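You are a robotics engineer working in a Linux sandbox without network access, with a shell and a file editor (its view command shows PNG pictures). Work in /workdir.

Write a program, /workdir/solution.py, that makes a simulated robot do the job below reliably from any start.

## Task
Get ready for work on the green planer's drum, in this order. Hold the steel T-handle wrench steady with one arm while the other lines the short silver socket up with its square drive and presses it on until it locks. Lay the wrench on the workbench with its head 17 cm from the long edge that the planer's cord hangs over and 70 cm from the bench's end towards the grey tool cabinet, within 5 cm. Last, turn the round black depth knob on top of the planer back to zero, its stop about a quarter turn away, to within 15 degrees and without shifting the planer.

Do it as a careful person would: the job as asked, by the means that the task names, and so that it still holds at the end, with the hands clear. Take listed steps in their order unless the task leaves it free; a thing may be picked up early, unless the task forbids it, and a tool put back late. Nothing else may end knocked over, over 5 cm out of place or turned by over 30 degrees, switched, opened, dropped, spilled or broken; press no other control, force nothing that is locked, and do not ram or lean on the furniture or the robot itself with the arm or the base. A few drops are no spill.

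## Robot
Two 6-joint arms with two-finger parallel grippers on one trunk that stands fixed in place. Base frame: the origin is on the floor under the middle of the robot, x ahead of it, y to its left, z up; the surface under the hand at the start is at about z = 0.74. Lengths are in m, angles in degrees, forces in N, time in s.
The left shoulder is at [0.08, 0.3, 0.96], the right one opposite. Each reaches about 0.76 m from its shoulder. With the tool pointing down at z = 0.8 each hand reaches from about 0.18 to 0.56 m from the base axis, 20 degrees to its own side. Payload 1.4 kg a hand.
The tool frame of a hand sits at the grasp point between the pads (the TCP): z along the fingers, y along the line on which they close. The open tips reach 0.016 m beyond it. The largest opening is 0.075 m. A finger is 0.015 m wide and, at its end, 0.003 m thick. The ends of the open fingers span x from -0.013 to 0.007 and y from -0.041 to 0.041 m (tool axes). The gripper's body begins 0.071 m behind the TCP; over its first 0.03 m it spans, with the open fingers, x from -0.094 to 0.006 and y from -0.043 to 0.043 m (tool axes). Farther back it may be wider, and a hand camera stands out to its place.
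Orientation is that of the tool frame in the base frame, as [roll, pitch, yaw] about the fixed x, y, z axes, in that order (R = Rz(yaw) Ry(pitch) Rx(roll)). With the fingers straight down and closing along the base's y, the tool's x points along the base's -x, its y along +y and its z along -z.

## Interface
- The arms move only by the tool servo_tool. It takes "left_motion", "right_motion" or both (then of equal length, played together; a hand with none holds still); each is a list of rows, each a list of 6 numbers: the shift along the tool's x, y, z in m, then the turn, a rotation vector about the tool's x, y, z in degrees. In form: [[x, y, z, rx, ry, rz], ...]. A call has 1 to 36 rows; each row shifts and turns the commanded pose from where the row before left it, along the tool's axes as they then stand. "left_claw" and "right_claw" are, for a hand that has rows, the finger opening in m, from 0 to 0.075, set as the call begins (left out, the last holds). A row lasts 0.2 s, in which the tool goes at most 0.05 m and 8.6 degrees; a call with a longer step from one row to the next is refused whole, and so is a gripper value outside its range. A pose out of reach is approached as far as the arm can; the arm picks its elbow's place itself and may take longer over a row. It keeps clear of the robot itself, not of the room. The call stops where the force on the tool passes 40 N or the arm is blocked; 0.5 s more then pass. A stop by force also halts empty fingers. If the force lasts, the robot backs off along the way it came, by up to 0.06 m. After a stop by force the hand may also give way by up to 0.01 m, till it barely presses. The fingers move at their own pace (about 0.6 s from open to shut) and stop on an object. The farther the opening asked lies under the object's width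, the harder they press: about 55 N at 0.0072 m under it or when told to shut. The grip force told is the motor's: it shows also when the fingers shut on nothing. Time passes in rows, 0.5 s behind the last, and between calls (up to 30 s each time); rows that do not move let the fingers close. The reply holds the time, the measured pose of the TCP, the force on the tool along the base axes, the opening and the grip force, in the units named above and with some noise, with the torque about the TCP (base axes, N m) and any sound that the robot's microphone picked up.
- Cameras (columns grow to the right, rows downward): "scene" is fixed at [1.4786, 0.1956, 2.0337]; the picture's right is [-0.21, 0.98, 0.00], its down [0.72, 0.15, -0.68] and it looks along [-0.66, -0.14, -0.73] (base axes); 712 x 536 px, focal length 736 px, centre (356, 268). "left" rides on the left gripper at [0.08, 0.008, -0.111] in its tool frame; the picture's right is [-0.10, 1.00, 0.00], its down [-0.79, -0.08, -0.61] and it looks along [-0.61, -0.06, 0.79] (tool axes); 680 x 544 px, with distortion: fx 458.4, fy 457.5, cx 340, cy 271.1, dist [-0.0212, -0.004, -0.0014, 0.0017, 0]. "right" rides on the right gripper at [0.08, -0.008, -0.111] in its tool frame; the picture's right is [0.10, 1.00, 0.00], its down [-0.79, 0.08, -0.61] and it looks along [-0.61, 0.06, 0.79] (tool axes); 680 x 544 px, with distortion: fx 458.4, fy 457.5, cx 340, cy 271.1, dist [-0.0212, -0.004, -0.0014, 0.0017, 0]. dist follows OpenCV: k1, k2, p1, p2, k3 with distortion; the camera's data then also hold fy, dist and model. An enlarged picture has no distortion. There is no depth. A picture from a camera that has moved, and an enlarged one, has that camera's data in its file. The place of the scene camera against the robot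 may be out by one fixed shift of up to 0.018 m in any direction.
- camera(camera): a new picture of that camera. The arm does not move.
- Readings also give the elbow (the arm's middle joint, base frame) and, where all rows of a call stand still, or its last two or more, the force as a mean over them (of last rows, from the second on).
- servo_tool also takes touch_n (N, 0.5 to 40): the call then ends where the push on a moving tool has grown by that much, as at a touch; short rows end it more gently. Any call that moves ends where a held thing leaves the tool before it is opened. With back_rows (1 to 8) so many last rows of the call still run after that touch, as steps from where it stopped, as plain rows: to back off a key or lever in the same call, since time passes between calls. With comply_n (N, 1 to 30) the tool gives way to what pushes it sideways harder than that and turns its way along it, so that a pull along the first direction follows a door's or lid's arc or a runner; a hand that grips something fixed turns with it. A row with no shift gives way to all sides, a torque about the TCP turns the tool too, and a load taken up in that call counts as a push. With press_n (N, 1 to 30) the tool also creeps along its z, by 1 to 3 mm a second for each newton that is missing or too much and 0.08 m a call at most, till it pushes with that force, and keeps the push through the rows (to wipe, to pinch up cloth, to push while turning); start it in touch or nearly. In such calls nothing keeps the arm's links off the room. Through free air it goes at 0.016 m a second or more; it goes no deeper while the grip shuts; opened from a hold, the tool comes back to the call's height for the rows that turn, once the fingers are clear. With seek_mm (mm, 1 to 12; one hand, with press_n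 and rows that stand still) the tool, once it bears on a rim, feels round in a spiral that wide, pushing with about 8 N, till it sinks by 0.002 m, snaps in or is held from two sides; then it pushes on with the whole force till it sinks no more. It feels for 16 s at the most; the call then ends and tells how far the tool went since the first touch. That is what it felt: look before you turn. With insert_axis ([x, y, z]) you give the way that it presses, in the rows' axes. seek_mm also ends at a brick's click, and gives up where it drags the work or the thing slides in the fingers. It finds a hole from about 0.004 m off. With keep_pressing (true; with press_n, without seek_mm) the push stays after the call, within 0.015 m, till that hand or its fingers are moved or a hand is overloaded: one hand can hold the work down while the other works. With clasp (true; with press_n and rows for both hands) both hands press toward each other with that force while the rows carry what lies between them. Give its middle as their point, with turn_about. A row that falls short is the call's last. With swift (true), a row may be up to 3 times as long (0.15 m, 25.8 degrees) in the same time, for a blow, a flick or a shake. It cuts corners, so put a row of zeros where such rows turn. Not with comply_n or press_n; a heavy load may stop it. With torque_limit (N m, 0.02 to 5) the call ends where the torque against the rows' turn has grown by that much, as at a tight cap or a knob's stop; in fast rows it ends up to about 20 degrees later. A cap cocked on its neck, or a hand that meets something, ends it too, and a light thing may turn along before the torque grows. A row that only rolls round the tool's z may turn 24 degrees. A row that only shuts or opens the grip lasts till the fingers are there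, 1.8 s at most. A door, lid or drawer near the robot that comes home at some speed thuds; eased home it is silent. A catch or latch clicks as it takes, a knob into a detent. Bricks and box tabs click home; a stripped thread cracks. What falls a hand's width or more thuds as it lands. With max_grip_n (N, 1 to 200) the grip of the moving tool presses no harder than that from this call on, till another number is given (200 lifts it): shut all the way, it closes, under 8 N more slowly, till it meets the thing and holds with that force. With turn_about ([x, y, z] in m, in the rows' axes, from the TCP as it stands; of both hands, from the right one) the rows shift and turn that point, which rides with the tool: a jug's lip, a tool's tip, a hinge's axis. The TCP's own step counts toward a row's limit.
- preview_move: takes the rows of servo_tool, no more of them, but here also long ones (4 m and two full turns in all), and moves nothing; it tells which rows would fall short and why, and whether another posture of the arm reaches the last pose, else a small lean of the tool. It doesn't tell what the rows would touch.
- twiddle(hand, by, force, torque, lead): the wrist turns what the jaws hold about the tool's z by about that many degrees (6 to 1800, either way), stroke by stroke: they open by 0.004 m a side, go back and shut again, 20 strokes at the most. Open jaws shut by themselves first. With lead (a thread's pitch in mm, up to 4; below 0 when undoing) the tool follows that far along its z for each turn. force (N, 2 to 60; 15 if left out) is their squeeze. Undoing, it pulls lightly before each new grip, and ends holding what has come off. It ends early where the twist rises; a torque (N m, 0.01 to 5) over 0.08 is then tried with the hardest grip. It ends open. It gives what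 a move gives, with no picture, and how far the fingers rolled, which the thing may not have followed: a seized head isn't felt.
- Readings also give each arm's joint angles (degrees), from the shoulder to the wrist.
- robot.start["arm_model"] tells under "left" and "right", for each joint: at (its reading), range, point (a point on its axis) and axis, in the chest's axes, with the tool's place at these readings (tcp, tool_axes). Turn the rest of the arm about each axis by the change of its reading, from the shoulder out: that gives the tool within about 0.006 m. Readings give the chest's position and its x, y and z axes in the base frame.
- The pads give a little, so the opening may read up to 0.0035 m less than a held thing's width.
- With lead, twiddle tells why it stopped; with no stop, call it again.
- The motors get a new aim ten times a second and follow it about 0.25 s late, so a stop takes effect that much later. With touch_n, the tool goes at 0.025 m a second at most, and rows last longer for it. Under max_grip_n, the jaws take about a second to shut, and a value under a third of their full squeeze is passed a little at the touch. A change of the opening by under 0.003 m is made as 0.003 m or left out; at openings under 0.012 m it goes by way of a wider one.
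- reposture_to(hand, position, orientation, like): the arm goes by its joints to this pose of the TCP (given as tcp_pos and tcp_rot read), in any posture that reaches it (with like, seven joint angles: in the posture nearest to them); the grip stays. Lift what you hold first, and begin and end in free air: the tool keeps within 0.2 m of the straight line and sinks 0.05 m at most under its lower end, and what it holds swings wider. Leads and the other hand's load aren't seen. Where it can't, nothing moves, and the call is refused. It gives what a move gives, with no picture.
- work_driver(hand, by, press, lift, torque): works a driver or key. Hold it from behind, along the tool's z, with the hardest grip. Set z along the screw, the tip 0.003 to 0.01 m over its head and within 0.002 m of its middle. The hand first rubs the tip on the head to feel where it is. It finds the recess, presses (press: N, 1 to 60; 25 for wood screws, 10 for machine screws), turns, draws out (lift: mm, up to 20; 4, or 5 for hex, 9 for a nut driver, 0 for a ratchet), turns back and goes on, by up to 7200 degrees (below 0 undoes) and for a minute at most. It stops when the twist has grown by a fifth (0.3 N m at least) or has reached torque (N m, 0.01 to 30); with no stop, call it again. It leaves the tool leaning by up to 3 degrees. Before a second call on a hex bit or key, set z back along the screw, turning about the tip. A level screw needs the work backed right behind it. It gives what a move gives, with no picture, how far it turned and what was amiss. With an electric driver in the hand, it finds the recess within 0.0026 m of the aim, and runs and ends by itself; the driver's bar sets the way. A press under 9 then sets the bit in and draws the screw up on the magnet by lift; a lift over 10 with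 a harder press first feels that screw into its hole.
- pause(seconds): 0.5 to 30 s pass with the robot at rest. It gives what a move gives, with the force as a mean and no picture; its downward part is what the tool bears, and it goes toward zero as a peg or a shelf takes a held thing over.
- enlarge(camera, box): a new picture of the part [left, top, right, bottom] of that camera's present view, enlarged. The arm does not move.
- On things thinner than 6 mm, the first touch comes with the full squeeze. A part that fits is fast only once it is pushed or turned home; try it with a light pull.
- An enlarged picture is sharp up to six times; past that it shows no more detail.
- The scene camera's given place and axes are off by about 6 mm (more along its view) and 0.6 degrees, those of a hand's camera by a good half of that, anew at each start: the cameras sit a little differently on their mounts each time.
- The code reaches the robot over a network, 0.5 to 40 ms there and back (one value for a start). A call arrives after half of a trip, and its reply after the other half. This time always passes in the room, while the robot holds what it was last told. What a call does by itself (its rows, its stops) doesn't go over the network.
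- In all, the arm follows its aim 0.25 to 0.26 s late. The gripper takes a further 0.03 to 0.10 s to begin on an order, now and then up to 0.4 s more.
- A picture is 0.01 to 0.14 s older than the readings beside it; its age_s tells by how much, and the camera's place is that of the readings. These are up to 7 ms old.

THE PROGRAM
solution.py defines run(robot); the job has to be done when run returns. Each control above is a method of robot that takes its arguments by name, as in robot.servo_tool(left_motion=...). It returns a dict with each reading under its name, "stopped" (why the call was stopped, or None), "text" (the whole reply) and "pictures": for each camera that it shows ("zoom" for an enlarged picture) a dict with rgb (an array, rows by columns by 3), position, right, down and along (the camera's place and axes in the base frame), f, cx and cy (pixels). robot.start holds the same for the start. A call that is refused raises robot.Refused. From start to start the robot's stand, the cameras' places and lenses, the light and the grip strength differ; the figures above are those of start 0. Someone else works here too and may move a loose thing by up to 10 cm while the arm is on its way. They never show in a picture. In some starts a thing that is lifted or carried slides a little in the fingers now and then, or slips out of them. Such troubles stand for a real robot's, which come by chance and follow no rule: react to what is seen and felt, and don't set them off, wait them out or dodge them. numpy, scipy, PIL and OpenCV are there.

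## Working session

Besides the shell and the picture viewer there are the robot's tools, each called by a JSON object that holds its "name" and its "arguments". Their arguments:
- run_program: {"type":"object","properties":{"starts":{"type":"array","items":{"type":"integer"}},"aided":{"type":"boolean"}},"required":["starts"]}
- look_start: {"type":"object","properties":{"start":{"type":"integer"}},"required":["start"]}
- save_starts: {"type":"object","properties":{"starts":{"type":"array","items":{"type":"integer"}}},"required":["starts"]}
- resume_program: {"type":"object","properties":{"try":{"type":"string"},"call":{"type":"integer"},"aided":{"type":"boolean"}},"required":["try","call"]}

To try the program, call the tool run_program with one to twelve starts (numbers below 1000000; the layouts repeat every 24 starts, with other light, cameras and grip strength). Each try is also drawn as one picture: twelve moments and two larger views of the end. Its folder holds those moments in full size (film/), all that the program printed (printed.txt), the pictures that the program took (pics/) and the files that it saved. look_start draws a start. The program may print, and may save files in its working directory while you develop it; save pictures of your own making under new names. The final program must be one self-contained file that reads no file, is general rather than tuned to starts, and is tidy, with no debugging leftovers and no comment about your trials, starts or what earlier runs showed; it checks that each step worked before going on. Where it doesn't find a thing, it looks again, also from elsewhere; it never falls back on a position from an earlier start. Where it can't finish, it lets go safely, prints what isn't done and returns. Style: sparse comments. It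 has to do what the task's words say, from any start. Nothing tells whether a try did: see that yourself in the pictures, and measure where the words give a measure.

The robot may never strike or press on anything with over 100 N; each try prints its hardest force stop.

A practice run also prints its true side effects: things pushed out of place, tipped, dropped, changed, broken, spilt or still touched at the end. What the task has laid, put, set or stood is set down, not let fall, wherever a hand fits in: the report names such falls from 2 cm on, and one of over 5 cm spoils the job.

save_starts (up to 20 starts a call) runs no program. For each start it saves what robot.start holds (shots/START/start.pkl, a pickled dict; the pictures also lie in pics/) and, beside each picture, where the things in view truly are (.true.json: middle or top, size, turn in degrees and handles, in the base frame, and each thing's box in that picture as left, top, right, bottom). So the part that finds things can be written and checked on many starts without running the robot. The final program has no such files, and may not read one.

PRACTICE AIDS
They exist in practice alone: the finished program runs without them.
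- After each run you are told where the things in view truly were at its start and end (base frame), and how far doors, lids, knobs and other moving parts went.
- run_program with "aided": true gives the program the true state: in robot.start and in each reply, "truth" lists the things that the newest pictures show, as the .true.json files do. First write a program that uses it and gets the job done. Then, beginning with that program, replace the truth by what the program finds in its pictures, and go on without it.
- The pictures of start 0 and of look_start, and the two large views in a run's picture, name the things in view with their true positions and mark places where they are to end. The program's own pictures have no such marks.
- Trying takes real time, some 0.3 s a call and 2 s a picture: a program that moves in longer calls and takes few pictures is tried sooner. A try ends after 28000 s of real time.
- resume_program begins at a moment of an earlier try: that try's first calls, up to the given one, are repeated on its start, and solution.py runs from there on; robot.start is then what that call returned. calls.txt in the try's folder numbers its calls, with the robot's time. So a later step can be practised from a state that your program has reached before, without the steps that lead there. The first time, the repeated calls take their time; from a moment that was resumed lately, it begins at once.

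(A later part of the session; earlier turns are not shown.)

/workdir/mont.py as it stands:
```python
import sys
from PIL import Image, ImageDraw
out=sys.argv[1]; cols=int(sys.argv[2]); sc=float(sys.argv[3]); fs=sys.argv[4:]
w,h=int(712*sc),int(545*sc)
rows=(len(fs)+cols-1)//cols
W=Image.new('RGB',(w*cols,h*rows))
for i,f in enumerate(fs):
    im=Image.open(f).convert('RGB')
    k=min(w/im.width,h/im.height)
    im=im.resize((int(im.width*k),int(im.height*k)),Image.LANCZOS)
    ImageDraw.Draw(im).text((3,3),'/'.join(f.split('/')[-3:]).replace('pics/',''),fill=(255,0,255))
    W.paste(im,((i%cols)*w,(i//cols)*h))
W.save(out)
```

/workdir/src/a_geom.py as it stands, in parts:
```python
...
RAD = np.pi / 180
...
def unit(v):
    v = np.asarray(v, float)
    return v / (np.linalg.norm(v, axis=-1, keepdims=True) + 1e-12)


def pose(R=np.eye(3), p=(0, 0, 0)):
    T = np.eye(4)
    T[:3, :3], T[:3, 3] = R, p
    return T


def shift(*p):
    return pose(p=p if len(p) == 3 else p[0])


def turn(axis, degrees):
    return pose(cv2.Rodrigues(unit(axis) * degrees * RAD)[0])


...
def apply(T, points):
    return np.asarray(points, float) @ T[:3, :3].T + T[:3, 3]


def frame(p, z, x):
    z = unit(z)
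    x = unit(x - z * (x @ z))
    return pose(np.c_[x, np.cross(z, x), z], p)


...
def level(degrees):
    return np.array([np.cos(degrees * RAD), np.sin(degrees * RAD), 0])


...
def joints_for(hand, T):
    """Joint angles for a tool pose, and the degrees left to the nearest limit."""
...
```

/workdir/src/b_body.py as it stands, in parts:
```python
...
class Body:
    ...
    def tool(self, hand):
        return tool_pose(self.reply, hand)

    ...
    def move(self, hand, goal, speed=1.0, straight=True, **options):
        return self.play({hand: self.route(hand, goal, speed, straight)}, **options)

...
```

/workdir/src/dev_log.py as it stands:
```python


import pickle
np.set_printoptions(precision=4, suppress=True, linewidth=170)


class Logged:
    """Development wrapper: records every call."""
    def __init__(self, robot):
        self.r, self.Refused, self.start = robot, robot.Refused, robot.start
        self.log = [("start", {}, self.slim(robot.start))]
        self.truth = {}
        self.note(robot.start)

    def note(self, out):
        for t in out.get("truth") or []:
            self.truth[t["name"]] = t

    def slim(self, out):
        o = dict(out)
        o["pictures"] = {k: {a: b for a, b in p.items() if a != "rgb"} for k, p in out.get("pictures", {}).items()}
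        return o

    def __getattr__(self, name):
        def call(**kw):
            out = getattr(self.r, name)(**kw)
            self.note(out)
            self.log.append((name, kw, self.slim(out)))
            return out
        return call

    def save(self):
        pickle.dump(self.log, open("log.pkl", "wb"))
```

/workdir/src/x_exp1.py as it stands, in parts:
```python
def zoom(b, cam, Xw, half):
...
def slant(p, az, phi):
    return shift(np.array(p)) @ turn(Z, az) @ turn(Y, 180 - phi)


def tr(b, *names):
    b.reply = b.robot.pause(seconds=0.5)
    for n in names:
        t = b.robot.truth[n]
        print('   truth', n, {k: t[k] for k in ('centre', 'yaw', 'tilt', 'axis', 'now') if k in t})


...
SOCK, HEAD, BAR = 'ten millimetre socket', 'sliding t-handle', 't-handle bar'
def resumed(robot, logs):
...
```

View /workdir/view/a.png

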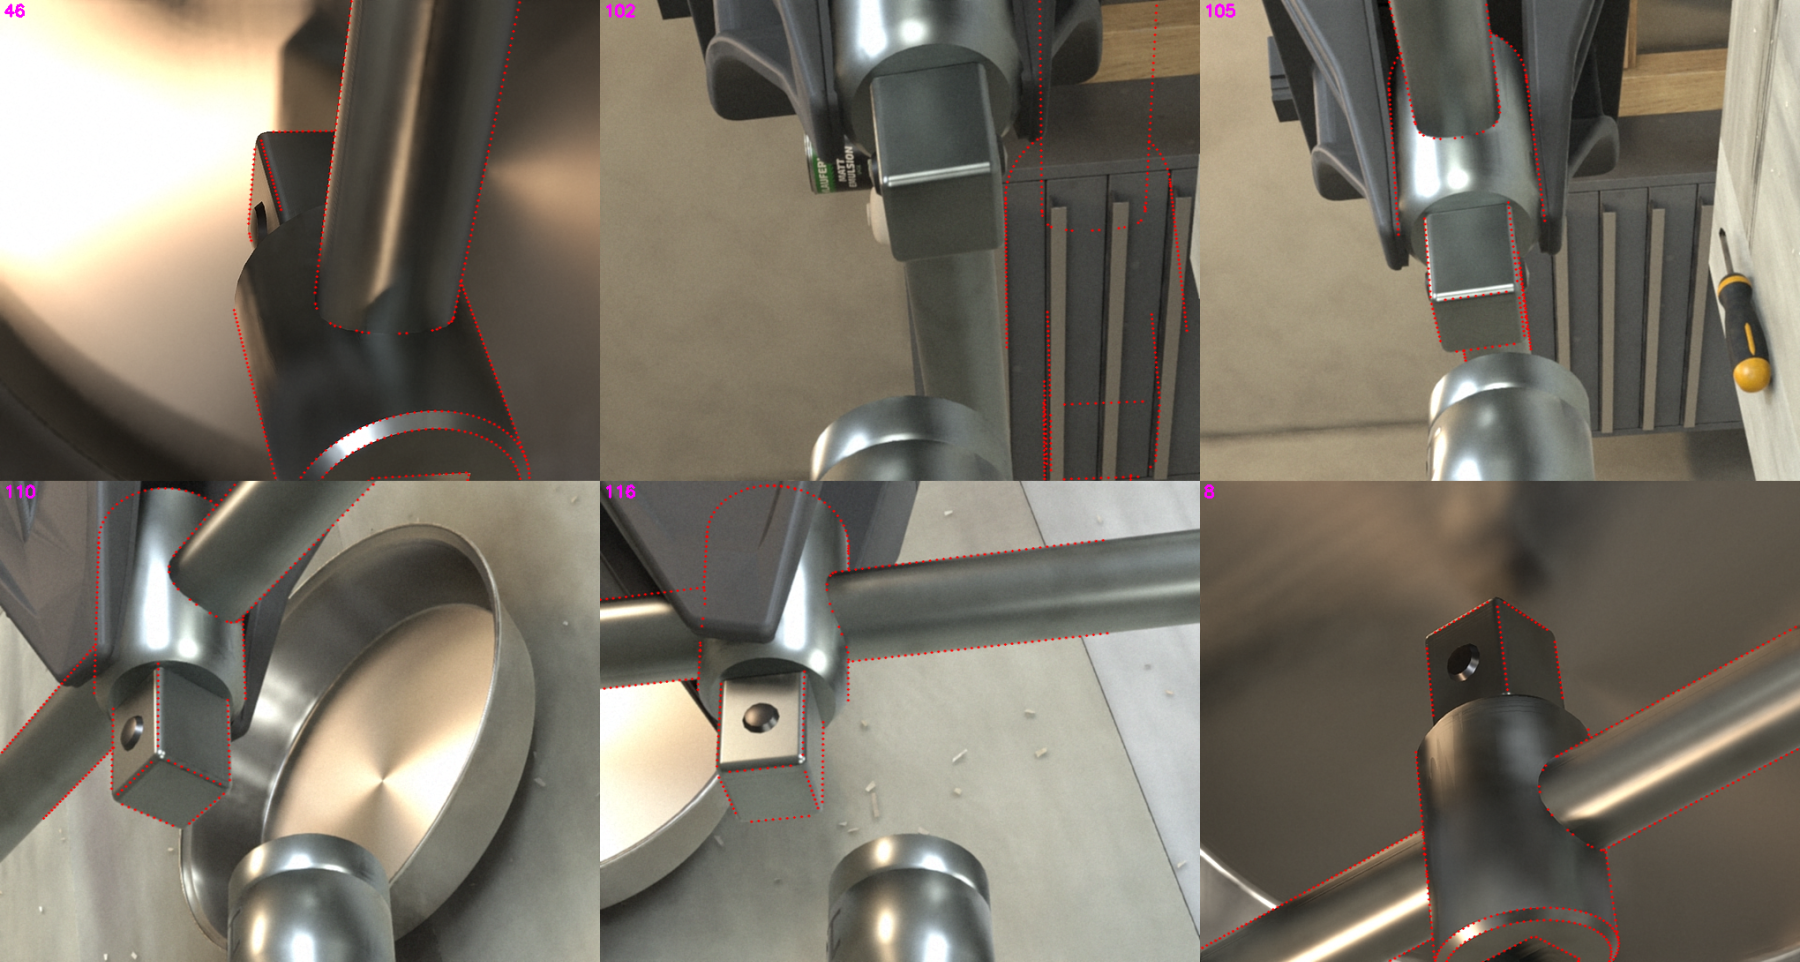

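```bash
cd /workdir; cat > src/x_main.py <<'EOF'


def main(robot):
    b = resumed(robot, [('006_start0', 86)])
    d = level(80)
    L0 = b.aim['left']
    b.move('left', shift(0.06 * d + [0, 0, 0.03]) @ L0)
    tip = np.array([0.477, 0.018, 0.918])
    for k, (az, roll) in enumerate(((-60, 0), (-60, 35))):
        local = np.array([0.033, 0.04, 0.11])
        eye = unit(local - [0.08, 0.008, -0.111])
        R0 = slant([0, 0, 0], az, 0)[:3, :3]
        want = turn(d, roll)[:3, :3] @ -Z
        have = R0 @ eye
        R = turn(np.cross(have, want), np.arccos(have @ want) / RAD)[:3, :3] @ R0
        G = pose(R, tip - R @ local)
        print(joints_for('left', G), G[:3, 3])
        b.move('left', shift(0, 0.05, 0.03) @ G); b.move('left', G)
        tr(b, HEAD, BAR)
        zoom(b, 'left', tip, 60)
    b.move('left', shift(0, 0.06, 0.03) @ G)
    Rt = b.tool('right')
    cam = apply(Rt, [0.08, -0.008, -0.111])
    for lat in (-0.06, 0.06):
        c = apply(Rt, [0.03, lat, 0.09])
        view = unit(c - cam)
        best = None
        for a in range(0, 360, 10):
            s = turn(view, a)[:3, :3] @ unit(np.cross(view, Z))
            for r in range(-180, 180, 20):
                G = frame(c, s, view) @ turn(Z, r) @ shift(0, 0, -0.022) @ turn(Y, -25)
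                m = joints_for('left', G)[1]
                if abs(G[:3, 1] @ view) < 0.35 and (best is None or m > best[0]): best = m, G, a, r
        print(best)
        b.move('left', shift(0, 0.03, 0) @ best[1]); b.move('left', best[1])
        tr(b, SOCK)
        zoom(b, 'right', b.robot.truth[SOCK]['centre'], 80)
        b.move('left', shift(0, 0.03, 0) @ best[1])
EOF
cat src/a_geom.py src/b_body.py src/dev_log.py src/x_exp1.py src/x_main.py > solution.py
```

```text
(no output)
```

{"name": "resume_program", "arguments": {"try": "runs/006_start0", "call": 86, "aided": true}}

```text
start 0: the program ran to its end; ended at 111 s after 20 calls; force stops 0; side effects: t handle is still touched; socket is still touched; picture: runs/008_start0/film.png
truly, at the start (base frame, m): sliding t-handle middle [0.543, -0.157, 0.781], turned -45.0 degrees; workbench middle top [0.55, 0.03, 0.74], turned -90.0 degrees; planer depth knob middle [0.633, 0.222, 0.814], turned to 90.0 degrees (shut 0.0, open 240.0); ten millimetre socket middle [0.47, -0.3, 0.762], turned -90.0 degrees; try square middle [0.381, 0.384, 0.744], turned 48.0 degrees; t-handle bar middle [0.543, -0.154, 0.788], slid to -0.0 (shut 0.115, open -0.111); steel parts dish middle [0.55, -0.15, 0.761], turned -90.0 degrees; electric planer middle [0.624, 0.358, 0.813], turned -89.0 degrees; planer front shoe middle [0.633, 0.228, 0.744], slid to 0.0007 (shut 0.0, open 0.002); wax tin lid middle [0.55, -0.65, 0.767], turned -90.0 degrees; wax tin middle [0.55, -0.65, 0.755], turned -90.0 degrees; clamp bolt middle [0.698, 0.049, 0.745], turned -64.0 degrees
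truly, at the end (base frame, m): sliding t-handle middle [0.476, 0.008, 0.919], turned -11.0 degrees; workbench middle top [0.55, 0.03, 0.74], turned -90.0 degrees; planer depth knob middle [0.633, 0.222, 0.814], turned to 89.9 degrees (shut 0.0, open 240.0); t-handle bar middle [0.473, 0.001, 0.919], slid to 0.0002 (shut 0.115, open -0.111); ten millimetre socket middle [0.4, 0.096, 0.869], turned 70.0 degrees; steel parts dish middle [0.556, -0.149, 0.761], turned -86.0 degrees; try square middle [0.382, 0.385, 0.744], turned 48.0 degrees; clamp bolt middle [0.698, 0.049, 0.745], turned -64.0 degrees; second plate bolt middle [0.605, 0.285, 0.778], turned 91.0 degrees; planer front shoe middle [0.633, 0.227, 0.744], slid to 0.0007 (shut 0.0, open 0.002); second clamp plate middle [0.632, 0.284, 0.785], turned 91.0 degrees; planer drum middle [0.632, 0.29, 0.765], turned to 2.0 degrees (shut 0.0, open 360.0); planer trigger middle [0.63, 0.367, 0.842], slid to -0.0 (shut 0.0, open 0.007); electric planer middle [0.624, 0.358, 0.813], turned -89.0 degrees
truly, parts that move: planer depth knob turns from 0 (shut) to 240 (open) degrees: 90 at the start, 89.9 to 90 on the way, 89.9 at the end; t-handle bar slides from 115 (shut) to -111 (open) mm: -0 at the start, -0 to 0.2 on the way, 0.2 at the end; planer front shoe slides from 0 (shut) to 2 (open) mm: 0.7 at the start, 0.7 to 0.7 on the way, 0.7 at the end; planer drum turns from 0 (shut) to 360 (open) degrees: 1.8 at the start, 1.8 to 2 on the way, 2 at the end; planer trigger slides from 0 (shut) to 7 (open) mm: -0 at the start, -0 to -0 on the way, -0 at the end
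[(np.float64(0.00819618042600635), np.float64(1.3003630713236392)), (np.float64(0.02764616249836043), np.float64(4.933786108441056))]
(array([-39.5726,  65.2456,  13.75  , 115.0316,   3.4126,  20.8474]), np.float64(-196.8113363460786)) [ 0.4834 -0.0424  1.0233]
   truth sliding t-handle {'centre': [0.476, 0.007, 0.918], 'yaw': -11.0, 'tilt': 92}
   truth t-handle bar {'centre': [0.473, 0.001, 0.919], 'axis': [0.98, -0.2, -0.04], 'now': 0.0002}
(array([-34.7179,  77.4971,  13.75  , 136.0834,  14.3322,  34.2742]), np.float64(-327.3043859968322)) [ 0.5388 -0.0526  0.9954]
   truth sliding t-handle {'centre': [0.476, 0.007, 0.918], 'yaw': -11.0, 'tilt': 92}
   truth t-handle bar {'centre': [0.473, 0.001, 0.919], 'axis': [0.98, -0.2, -0.04], 'now': 0.0002}
(np.float64(58.37552963990167), array([[-0.7084, -0.5274,  0.469 ,  0.4743],
       [-0.6455,  0.7529, -0.1284,  0.1041],
       [-0.2854, -0.3937, -0.8738,  0.8923],
       [ 0.    ,  0.    ,  0.    ,  1.    ]]), 70, -160)
   truth ten millimetre socket {'centre': [0.439, 0.038, 0.832], 'yaw': 54.0, 'tilt': 65}
(np.float64(54.53535478489708), array([[-0.3744, -0.24  ,  0.8957,  0.4618],
       [-0.5228,  0.8524,  0.0098,  0.1001],
       [-0.7658, -0.4646, -0.4446,  1.0082],
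       [ 0.    ,  0.    ,  0.    ,  1.    ]]), 50, -160)
   truth ten millimetre socket {'centre': [0.409, 0.087, 0.885], 'yaw': 70.0, 'tilt': 64}
```

```bash
cd /workdir; d=$(ls -d runs/*|tail -1); echo $d; ls $d/pics | grep png | tr '\n' ' '; python3 mont.py view/a.png 2 1.0 $d/pics/*zoom.png
```

```text
runs/008_start0
108_zoom.png 112_zoom.png 118_zoom.png 124_zoom.png 
```

View /workdir/view/a.png

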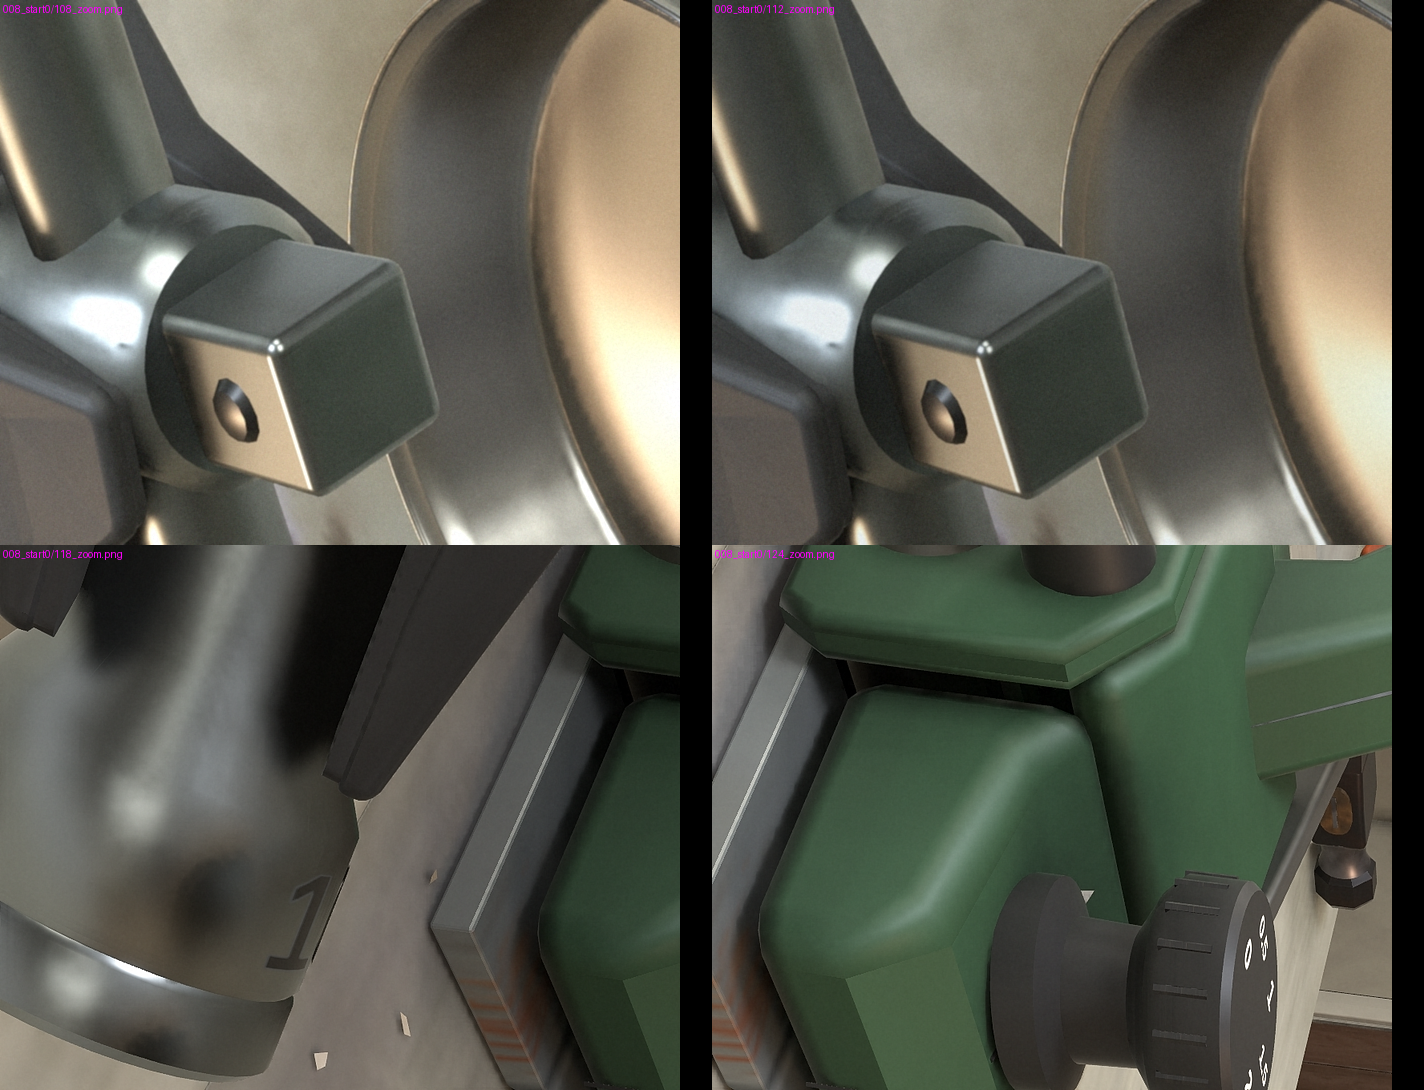

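```bash
cd /workdir; ls; ls runs; cat src/a_geom.py src/b_body.py
```

```text
chk.py
dev.py
g1.py
g2.py
g3.py
k1.py
k2.py
k3.py
mont.py
pics
runs
shots
solution.py
src
start0
view
002_start1
004_start0
005_start0
006_start0
007_start0
008_start0
import cv2
import numpy as np
from scipy.ndimage import gaussian_filter1d, maximum_filter, uniform_filter1d
from scipy.spatial import ConvexHull
from scipy.spatial.transform import Rotation

X, Y, Z = np.eye(3)
RAD = np.pi / 180
SIDE = {"left": 1, "right": -1}
OTHER = {"left": "right", "right": "left"}


# ---------------------------------------------------------------- geometry

def unit(v):
    v = np.asarray(v, float)
    return v / (np.linalg.norm(v, axis=-1, keepdims=True) + 1e-12)


def pose(R=np.eye(3), p=(0, 0, 0)):
    T = np.eye(4)
    T[:3, :3], T[:3, 3] = R, p
    return T


def shift(*p):
    return pose(p=p if len(p) == 3 else p[0])


def turn(axis, degrees):
    return pose(cv2.Rodrigues(unit(axis) * degrees * RAD)[0])


def inv(T):
    return pose(T[:3, :3].T, -T[:3, :3].T @ T[:3, 3])


def apply(T, points):
    return np.asarray(points, float) @ T[:3, :3].T + T[:3, 3]


def frame(p, z, x):
    z = unit(z)
    x = unit(x - z * (x @ z))
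    return pose(np.c_[x, np.cross(z, x), z], p)


def rotvec(T):
    return Rotation.from_matrix(T[:3, :3]).as_rotvec() / RAD


def twist(T):
    """Shift in m and rotation vector in degrees."""
    return np.r_[T[:3, 3], rotvec(T)]


def untwist(v):
    return pose(cv2.Rodrigues(np.asarray(v[3:6], float) * RAD)[0], v[:3])


def gap(A, B):
    v = twist(inv(A) @ B)
    return np.linalg.norm(v[:3]), np.linalg.norm(v[3:])


def blend(A, B, t):
    return A @ untwist(t * twist(inv(A) @ B))


def wrap(angle, period=360):
    return (angle + period / 2) % period - period / 2


def heading(v):
    return np.arctan2(v[1], v[0]) / RAD


def level(degrees):
    return np.array([np.cos(degrees * RAD), np.sin(degrees * RAD), 0])


# ---------------------------------------------------------------- arm kinematics

UPPER, FORE, FORE_BEND, LINK = 0.264, 0.2523, 13.75, 0.074
WRIST_TO_TCP = np.array([0.0442, 0, 0.1665])
Q_LOW = np.array([-148, -88, 20, -88, -88, -118])
Q_HIGH = np.array([148, 118, 175, 88, 88, 118])


def arm_root(hand):
    return np.array([0.06, 0.3 * SIDE[hand], 0.96])


def arm_chain(hand, q):
    """Tool pose, and the places of shoulder, elbow and both wrist joints."""
    out = level(q[0])
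    joints = [arm_root(hand) + 0.02 * out]
    pitch = q[1] + q[2] + q[3]
    for length, a in ((UPPER, q[1]), (FORE, q[1] + q[2] - FORE_BEND), (LINK, pitch)):
        joints.append(joints[-1] + length * (np.sin(a * RAD) * out + np.cos(a * RAD) * Z))
    T = shift(joints[-1]) @ turn(Z, q[0]) @ turn(Y, pitch) @ turn(X, q[4]) @ turn(Z, q[5])
    return T @ shift(WRIST_TO_TCP), np.array(joints)


def joints_for(hand, T):
    """Joint angles for a tool pose, and the degrees left to the nearest limit."""
    w = apply(T, -WRIST_TO_TCP) - arm_root(hand)
    yaw = heading(w)
    M = turn(Z, -yaw)[:3, :3] @ T[:3, :3]
    pitch = np.arctan2(M[0, 2], M[2, 2]) % (2 * np.pi)
    r = np.hypot(w[0], w[1]) - 0.02 - LINK * np.sin(pitch)
    h = w[2] - LINK * np.cos(pitch)
    span = np.hypot(r, h)
    bend = np.arccos(np.clip((span ** 2 - UPPER ** 2 - FORE ** 2) / (2 * UPPER * FORE), -1, 1))
    lift = np.arctan2(r, h) - np.arctan2(FORE * np.sin(bend), UPPER + FORE * np.cos(bend))
    q = np.array([0, lift, bend, pitch - lift - bend, -np.arcsin(np.clip(M[1, 2], -1, 1)),
                  np.arctan2(M[1, 0], M[1, 1])]) / RAD + [yaw, 0, FORE_BEND, -FORE_BEND, 0, 0]
    spare = min((q - Q_LOW).min(), (Q_HIGH - q).min()) - 1000 * max(0, span - UPPER - FORE)
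    return q, spare


def tool_pose(reply, hand):
    R = Rotation.from_euler("xyz", reply[hand + "_tcp_rot"], degrees=True).as_matrix()
    return pose(R, reply[hand + "_tcp_pos"])


# ---------------------------------------------------------------- moving

STIFFNESS = np.array([80, 80, 80, 20, 20, 10]) * RAD    # N m per degree
STICTION = np.array([0.18, 0.5, 0.4, 0.7, 0.35, 0.4])   # degrees by which a joint trails its aim
OPEN = 0.075


class Trouble(Exception):
    pass


def jacobian(hand, q):
    T = arm_chain(hand, q)[0]
    moved = [arm_chain(hand, q + 0.01 * e)[0] for e in np.eye(6)]
    return np.array([np.r_[(U - T)[:3, 3] / RAD, rotvec(U @ inv(T))] for U in moved]).T / 0.01


class Body:
    """Both arms; keeps the commanded poses, since the soft joints come to rest off them."""

    def __init__(self, robot):
        self.robot, self.reply = robot, robot.start
        self.aim = {h: self.tool(h) for h in SIDE}
        self.trend = {h: np.zeros(6) for h in SIDE}

    def tool(self, hand):
        return tool_pose(self.reply, hand)

    def joints(self, hand):
        return joints_for(hand, self.tool(hand))[0]

    def width(self, hand):
        return self.reply[hand + "_grip_width"]

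    def force(self, hand):
        return np.array(self.reply.get(hand + "_mean force", self.reply[hand + "_force"]))

    def play(self, paths, **options):
        """Runs the hands through equally long lists of poses; False if that was cut short."""
        count = len(next(iter(paths.values())))
        for i in range(0, count, 36):
            rows = {}
            for hand, path in paths.items():
                part = [self.aim[hand]] + list(path[i:i + 36])
                rows[hand + "_motion"] = [twist(inv(a) @ b).tolist() for a, b in zip(part, part[1:])]
                step = joints_for(hand, part[-1])[0] - joints_for(hand, part[max(0, len(part) - 5)])[0]
                self.trend[hand] = np.where(abs(step) > 1e-3, np.sign(step), self.trend[hand])
                self.aim[hand] = part[-1]
            self.reply = self.robot.servo_tool(**rows, **options)
            if self.reply["stopped"]:
                print("stopped:", self.reply["stopped"])
                for hand in paths:
                    self.aim[hand] = self.tool(hand)
                return False
        return True

    def route(self, hand, goal, speed=1.0, straight=True):
        start = self.aim[hand]
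        q0, q1 = joints_for(hand, start)[0], joints_for(hand, goal)[0]

        def along(t):
            return blend(start, goal, t) if straight else arm_chain(hand, q0 + t * (q1 - q0))[0]

        probe = [along(t) for t in np.linspace(0, 1, 13)]
        worst = np.max([gap(a, b) for a, b in zip(probe, probe[1:])], axis=0) * 12
        n = int(1.5 * max(worst[0] / 0.04, worst[1] / 8) / speed) + 1
        t = np.arange(1, n + 1) / n
        return [along(s) for s in t * t * (3 - 2 * t)]

    def move(self, hand, goal, speed=1.0, straight=True, **options):
        return self.play({hand: self.route(hand, goal, speed, straight)}, **options)

    def settle(self, hand, goal, tolerance=0.001, tries=5):
        """Nudges the aim, joint by joint, until the readings are at the goal."""
        wanted = joints_for(hand, goal)[0]
        for _ in range(tries):
            distance, angle = gap(self.tool(hand), goal)
            if distance < tolerance and angle < 1000 * tolerance:
                return True
            error = wanted - self.joints(hand)
            error[abs(error) < [0.03, 0.03, 0.04, 0.1, 0.08, 0.2]] = 0
            step = error + np.sign(error) * STICTION * np.where(error * self.trend[hand] < 0, 1.2, 0)
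            if not self.move(hand, arm_chain(hand, joints_for(hand, self.aim[hand])[0] + step)[0]):
                break
        return False

    def claw(self, hand, opening, force=200, rows=4):
        self.play({hand: [self.aim[hand]] * rows}, max_grip_n=force, **{hand + "_claw": opening})
        return self.width(hand)
```

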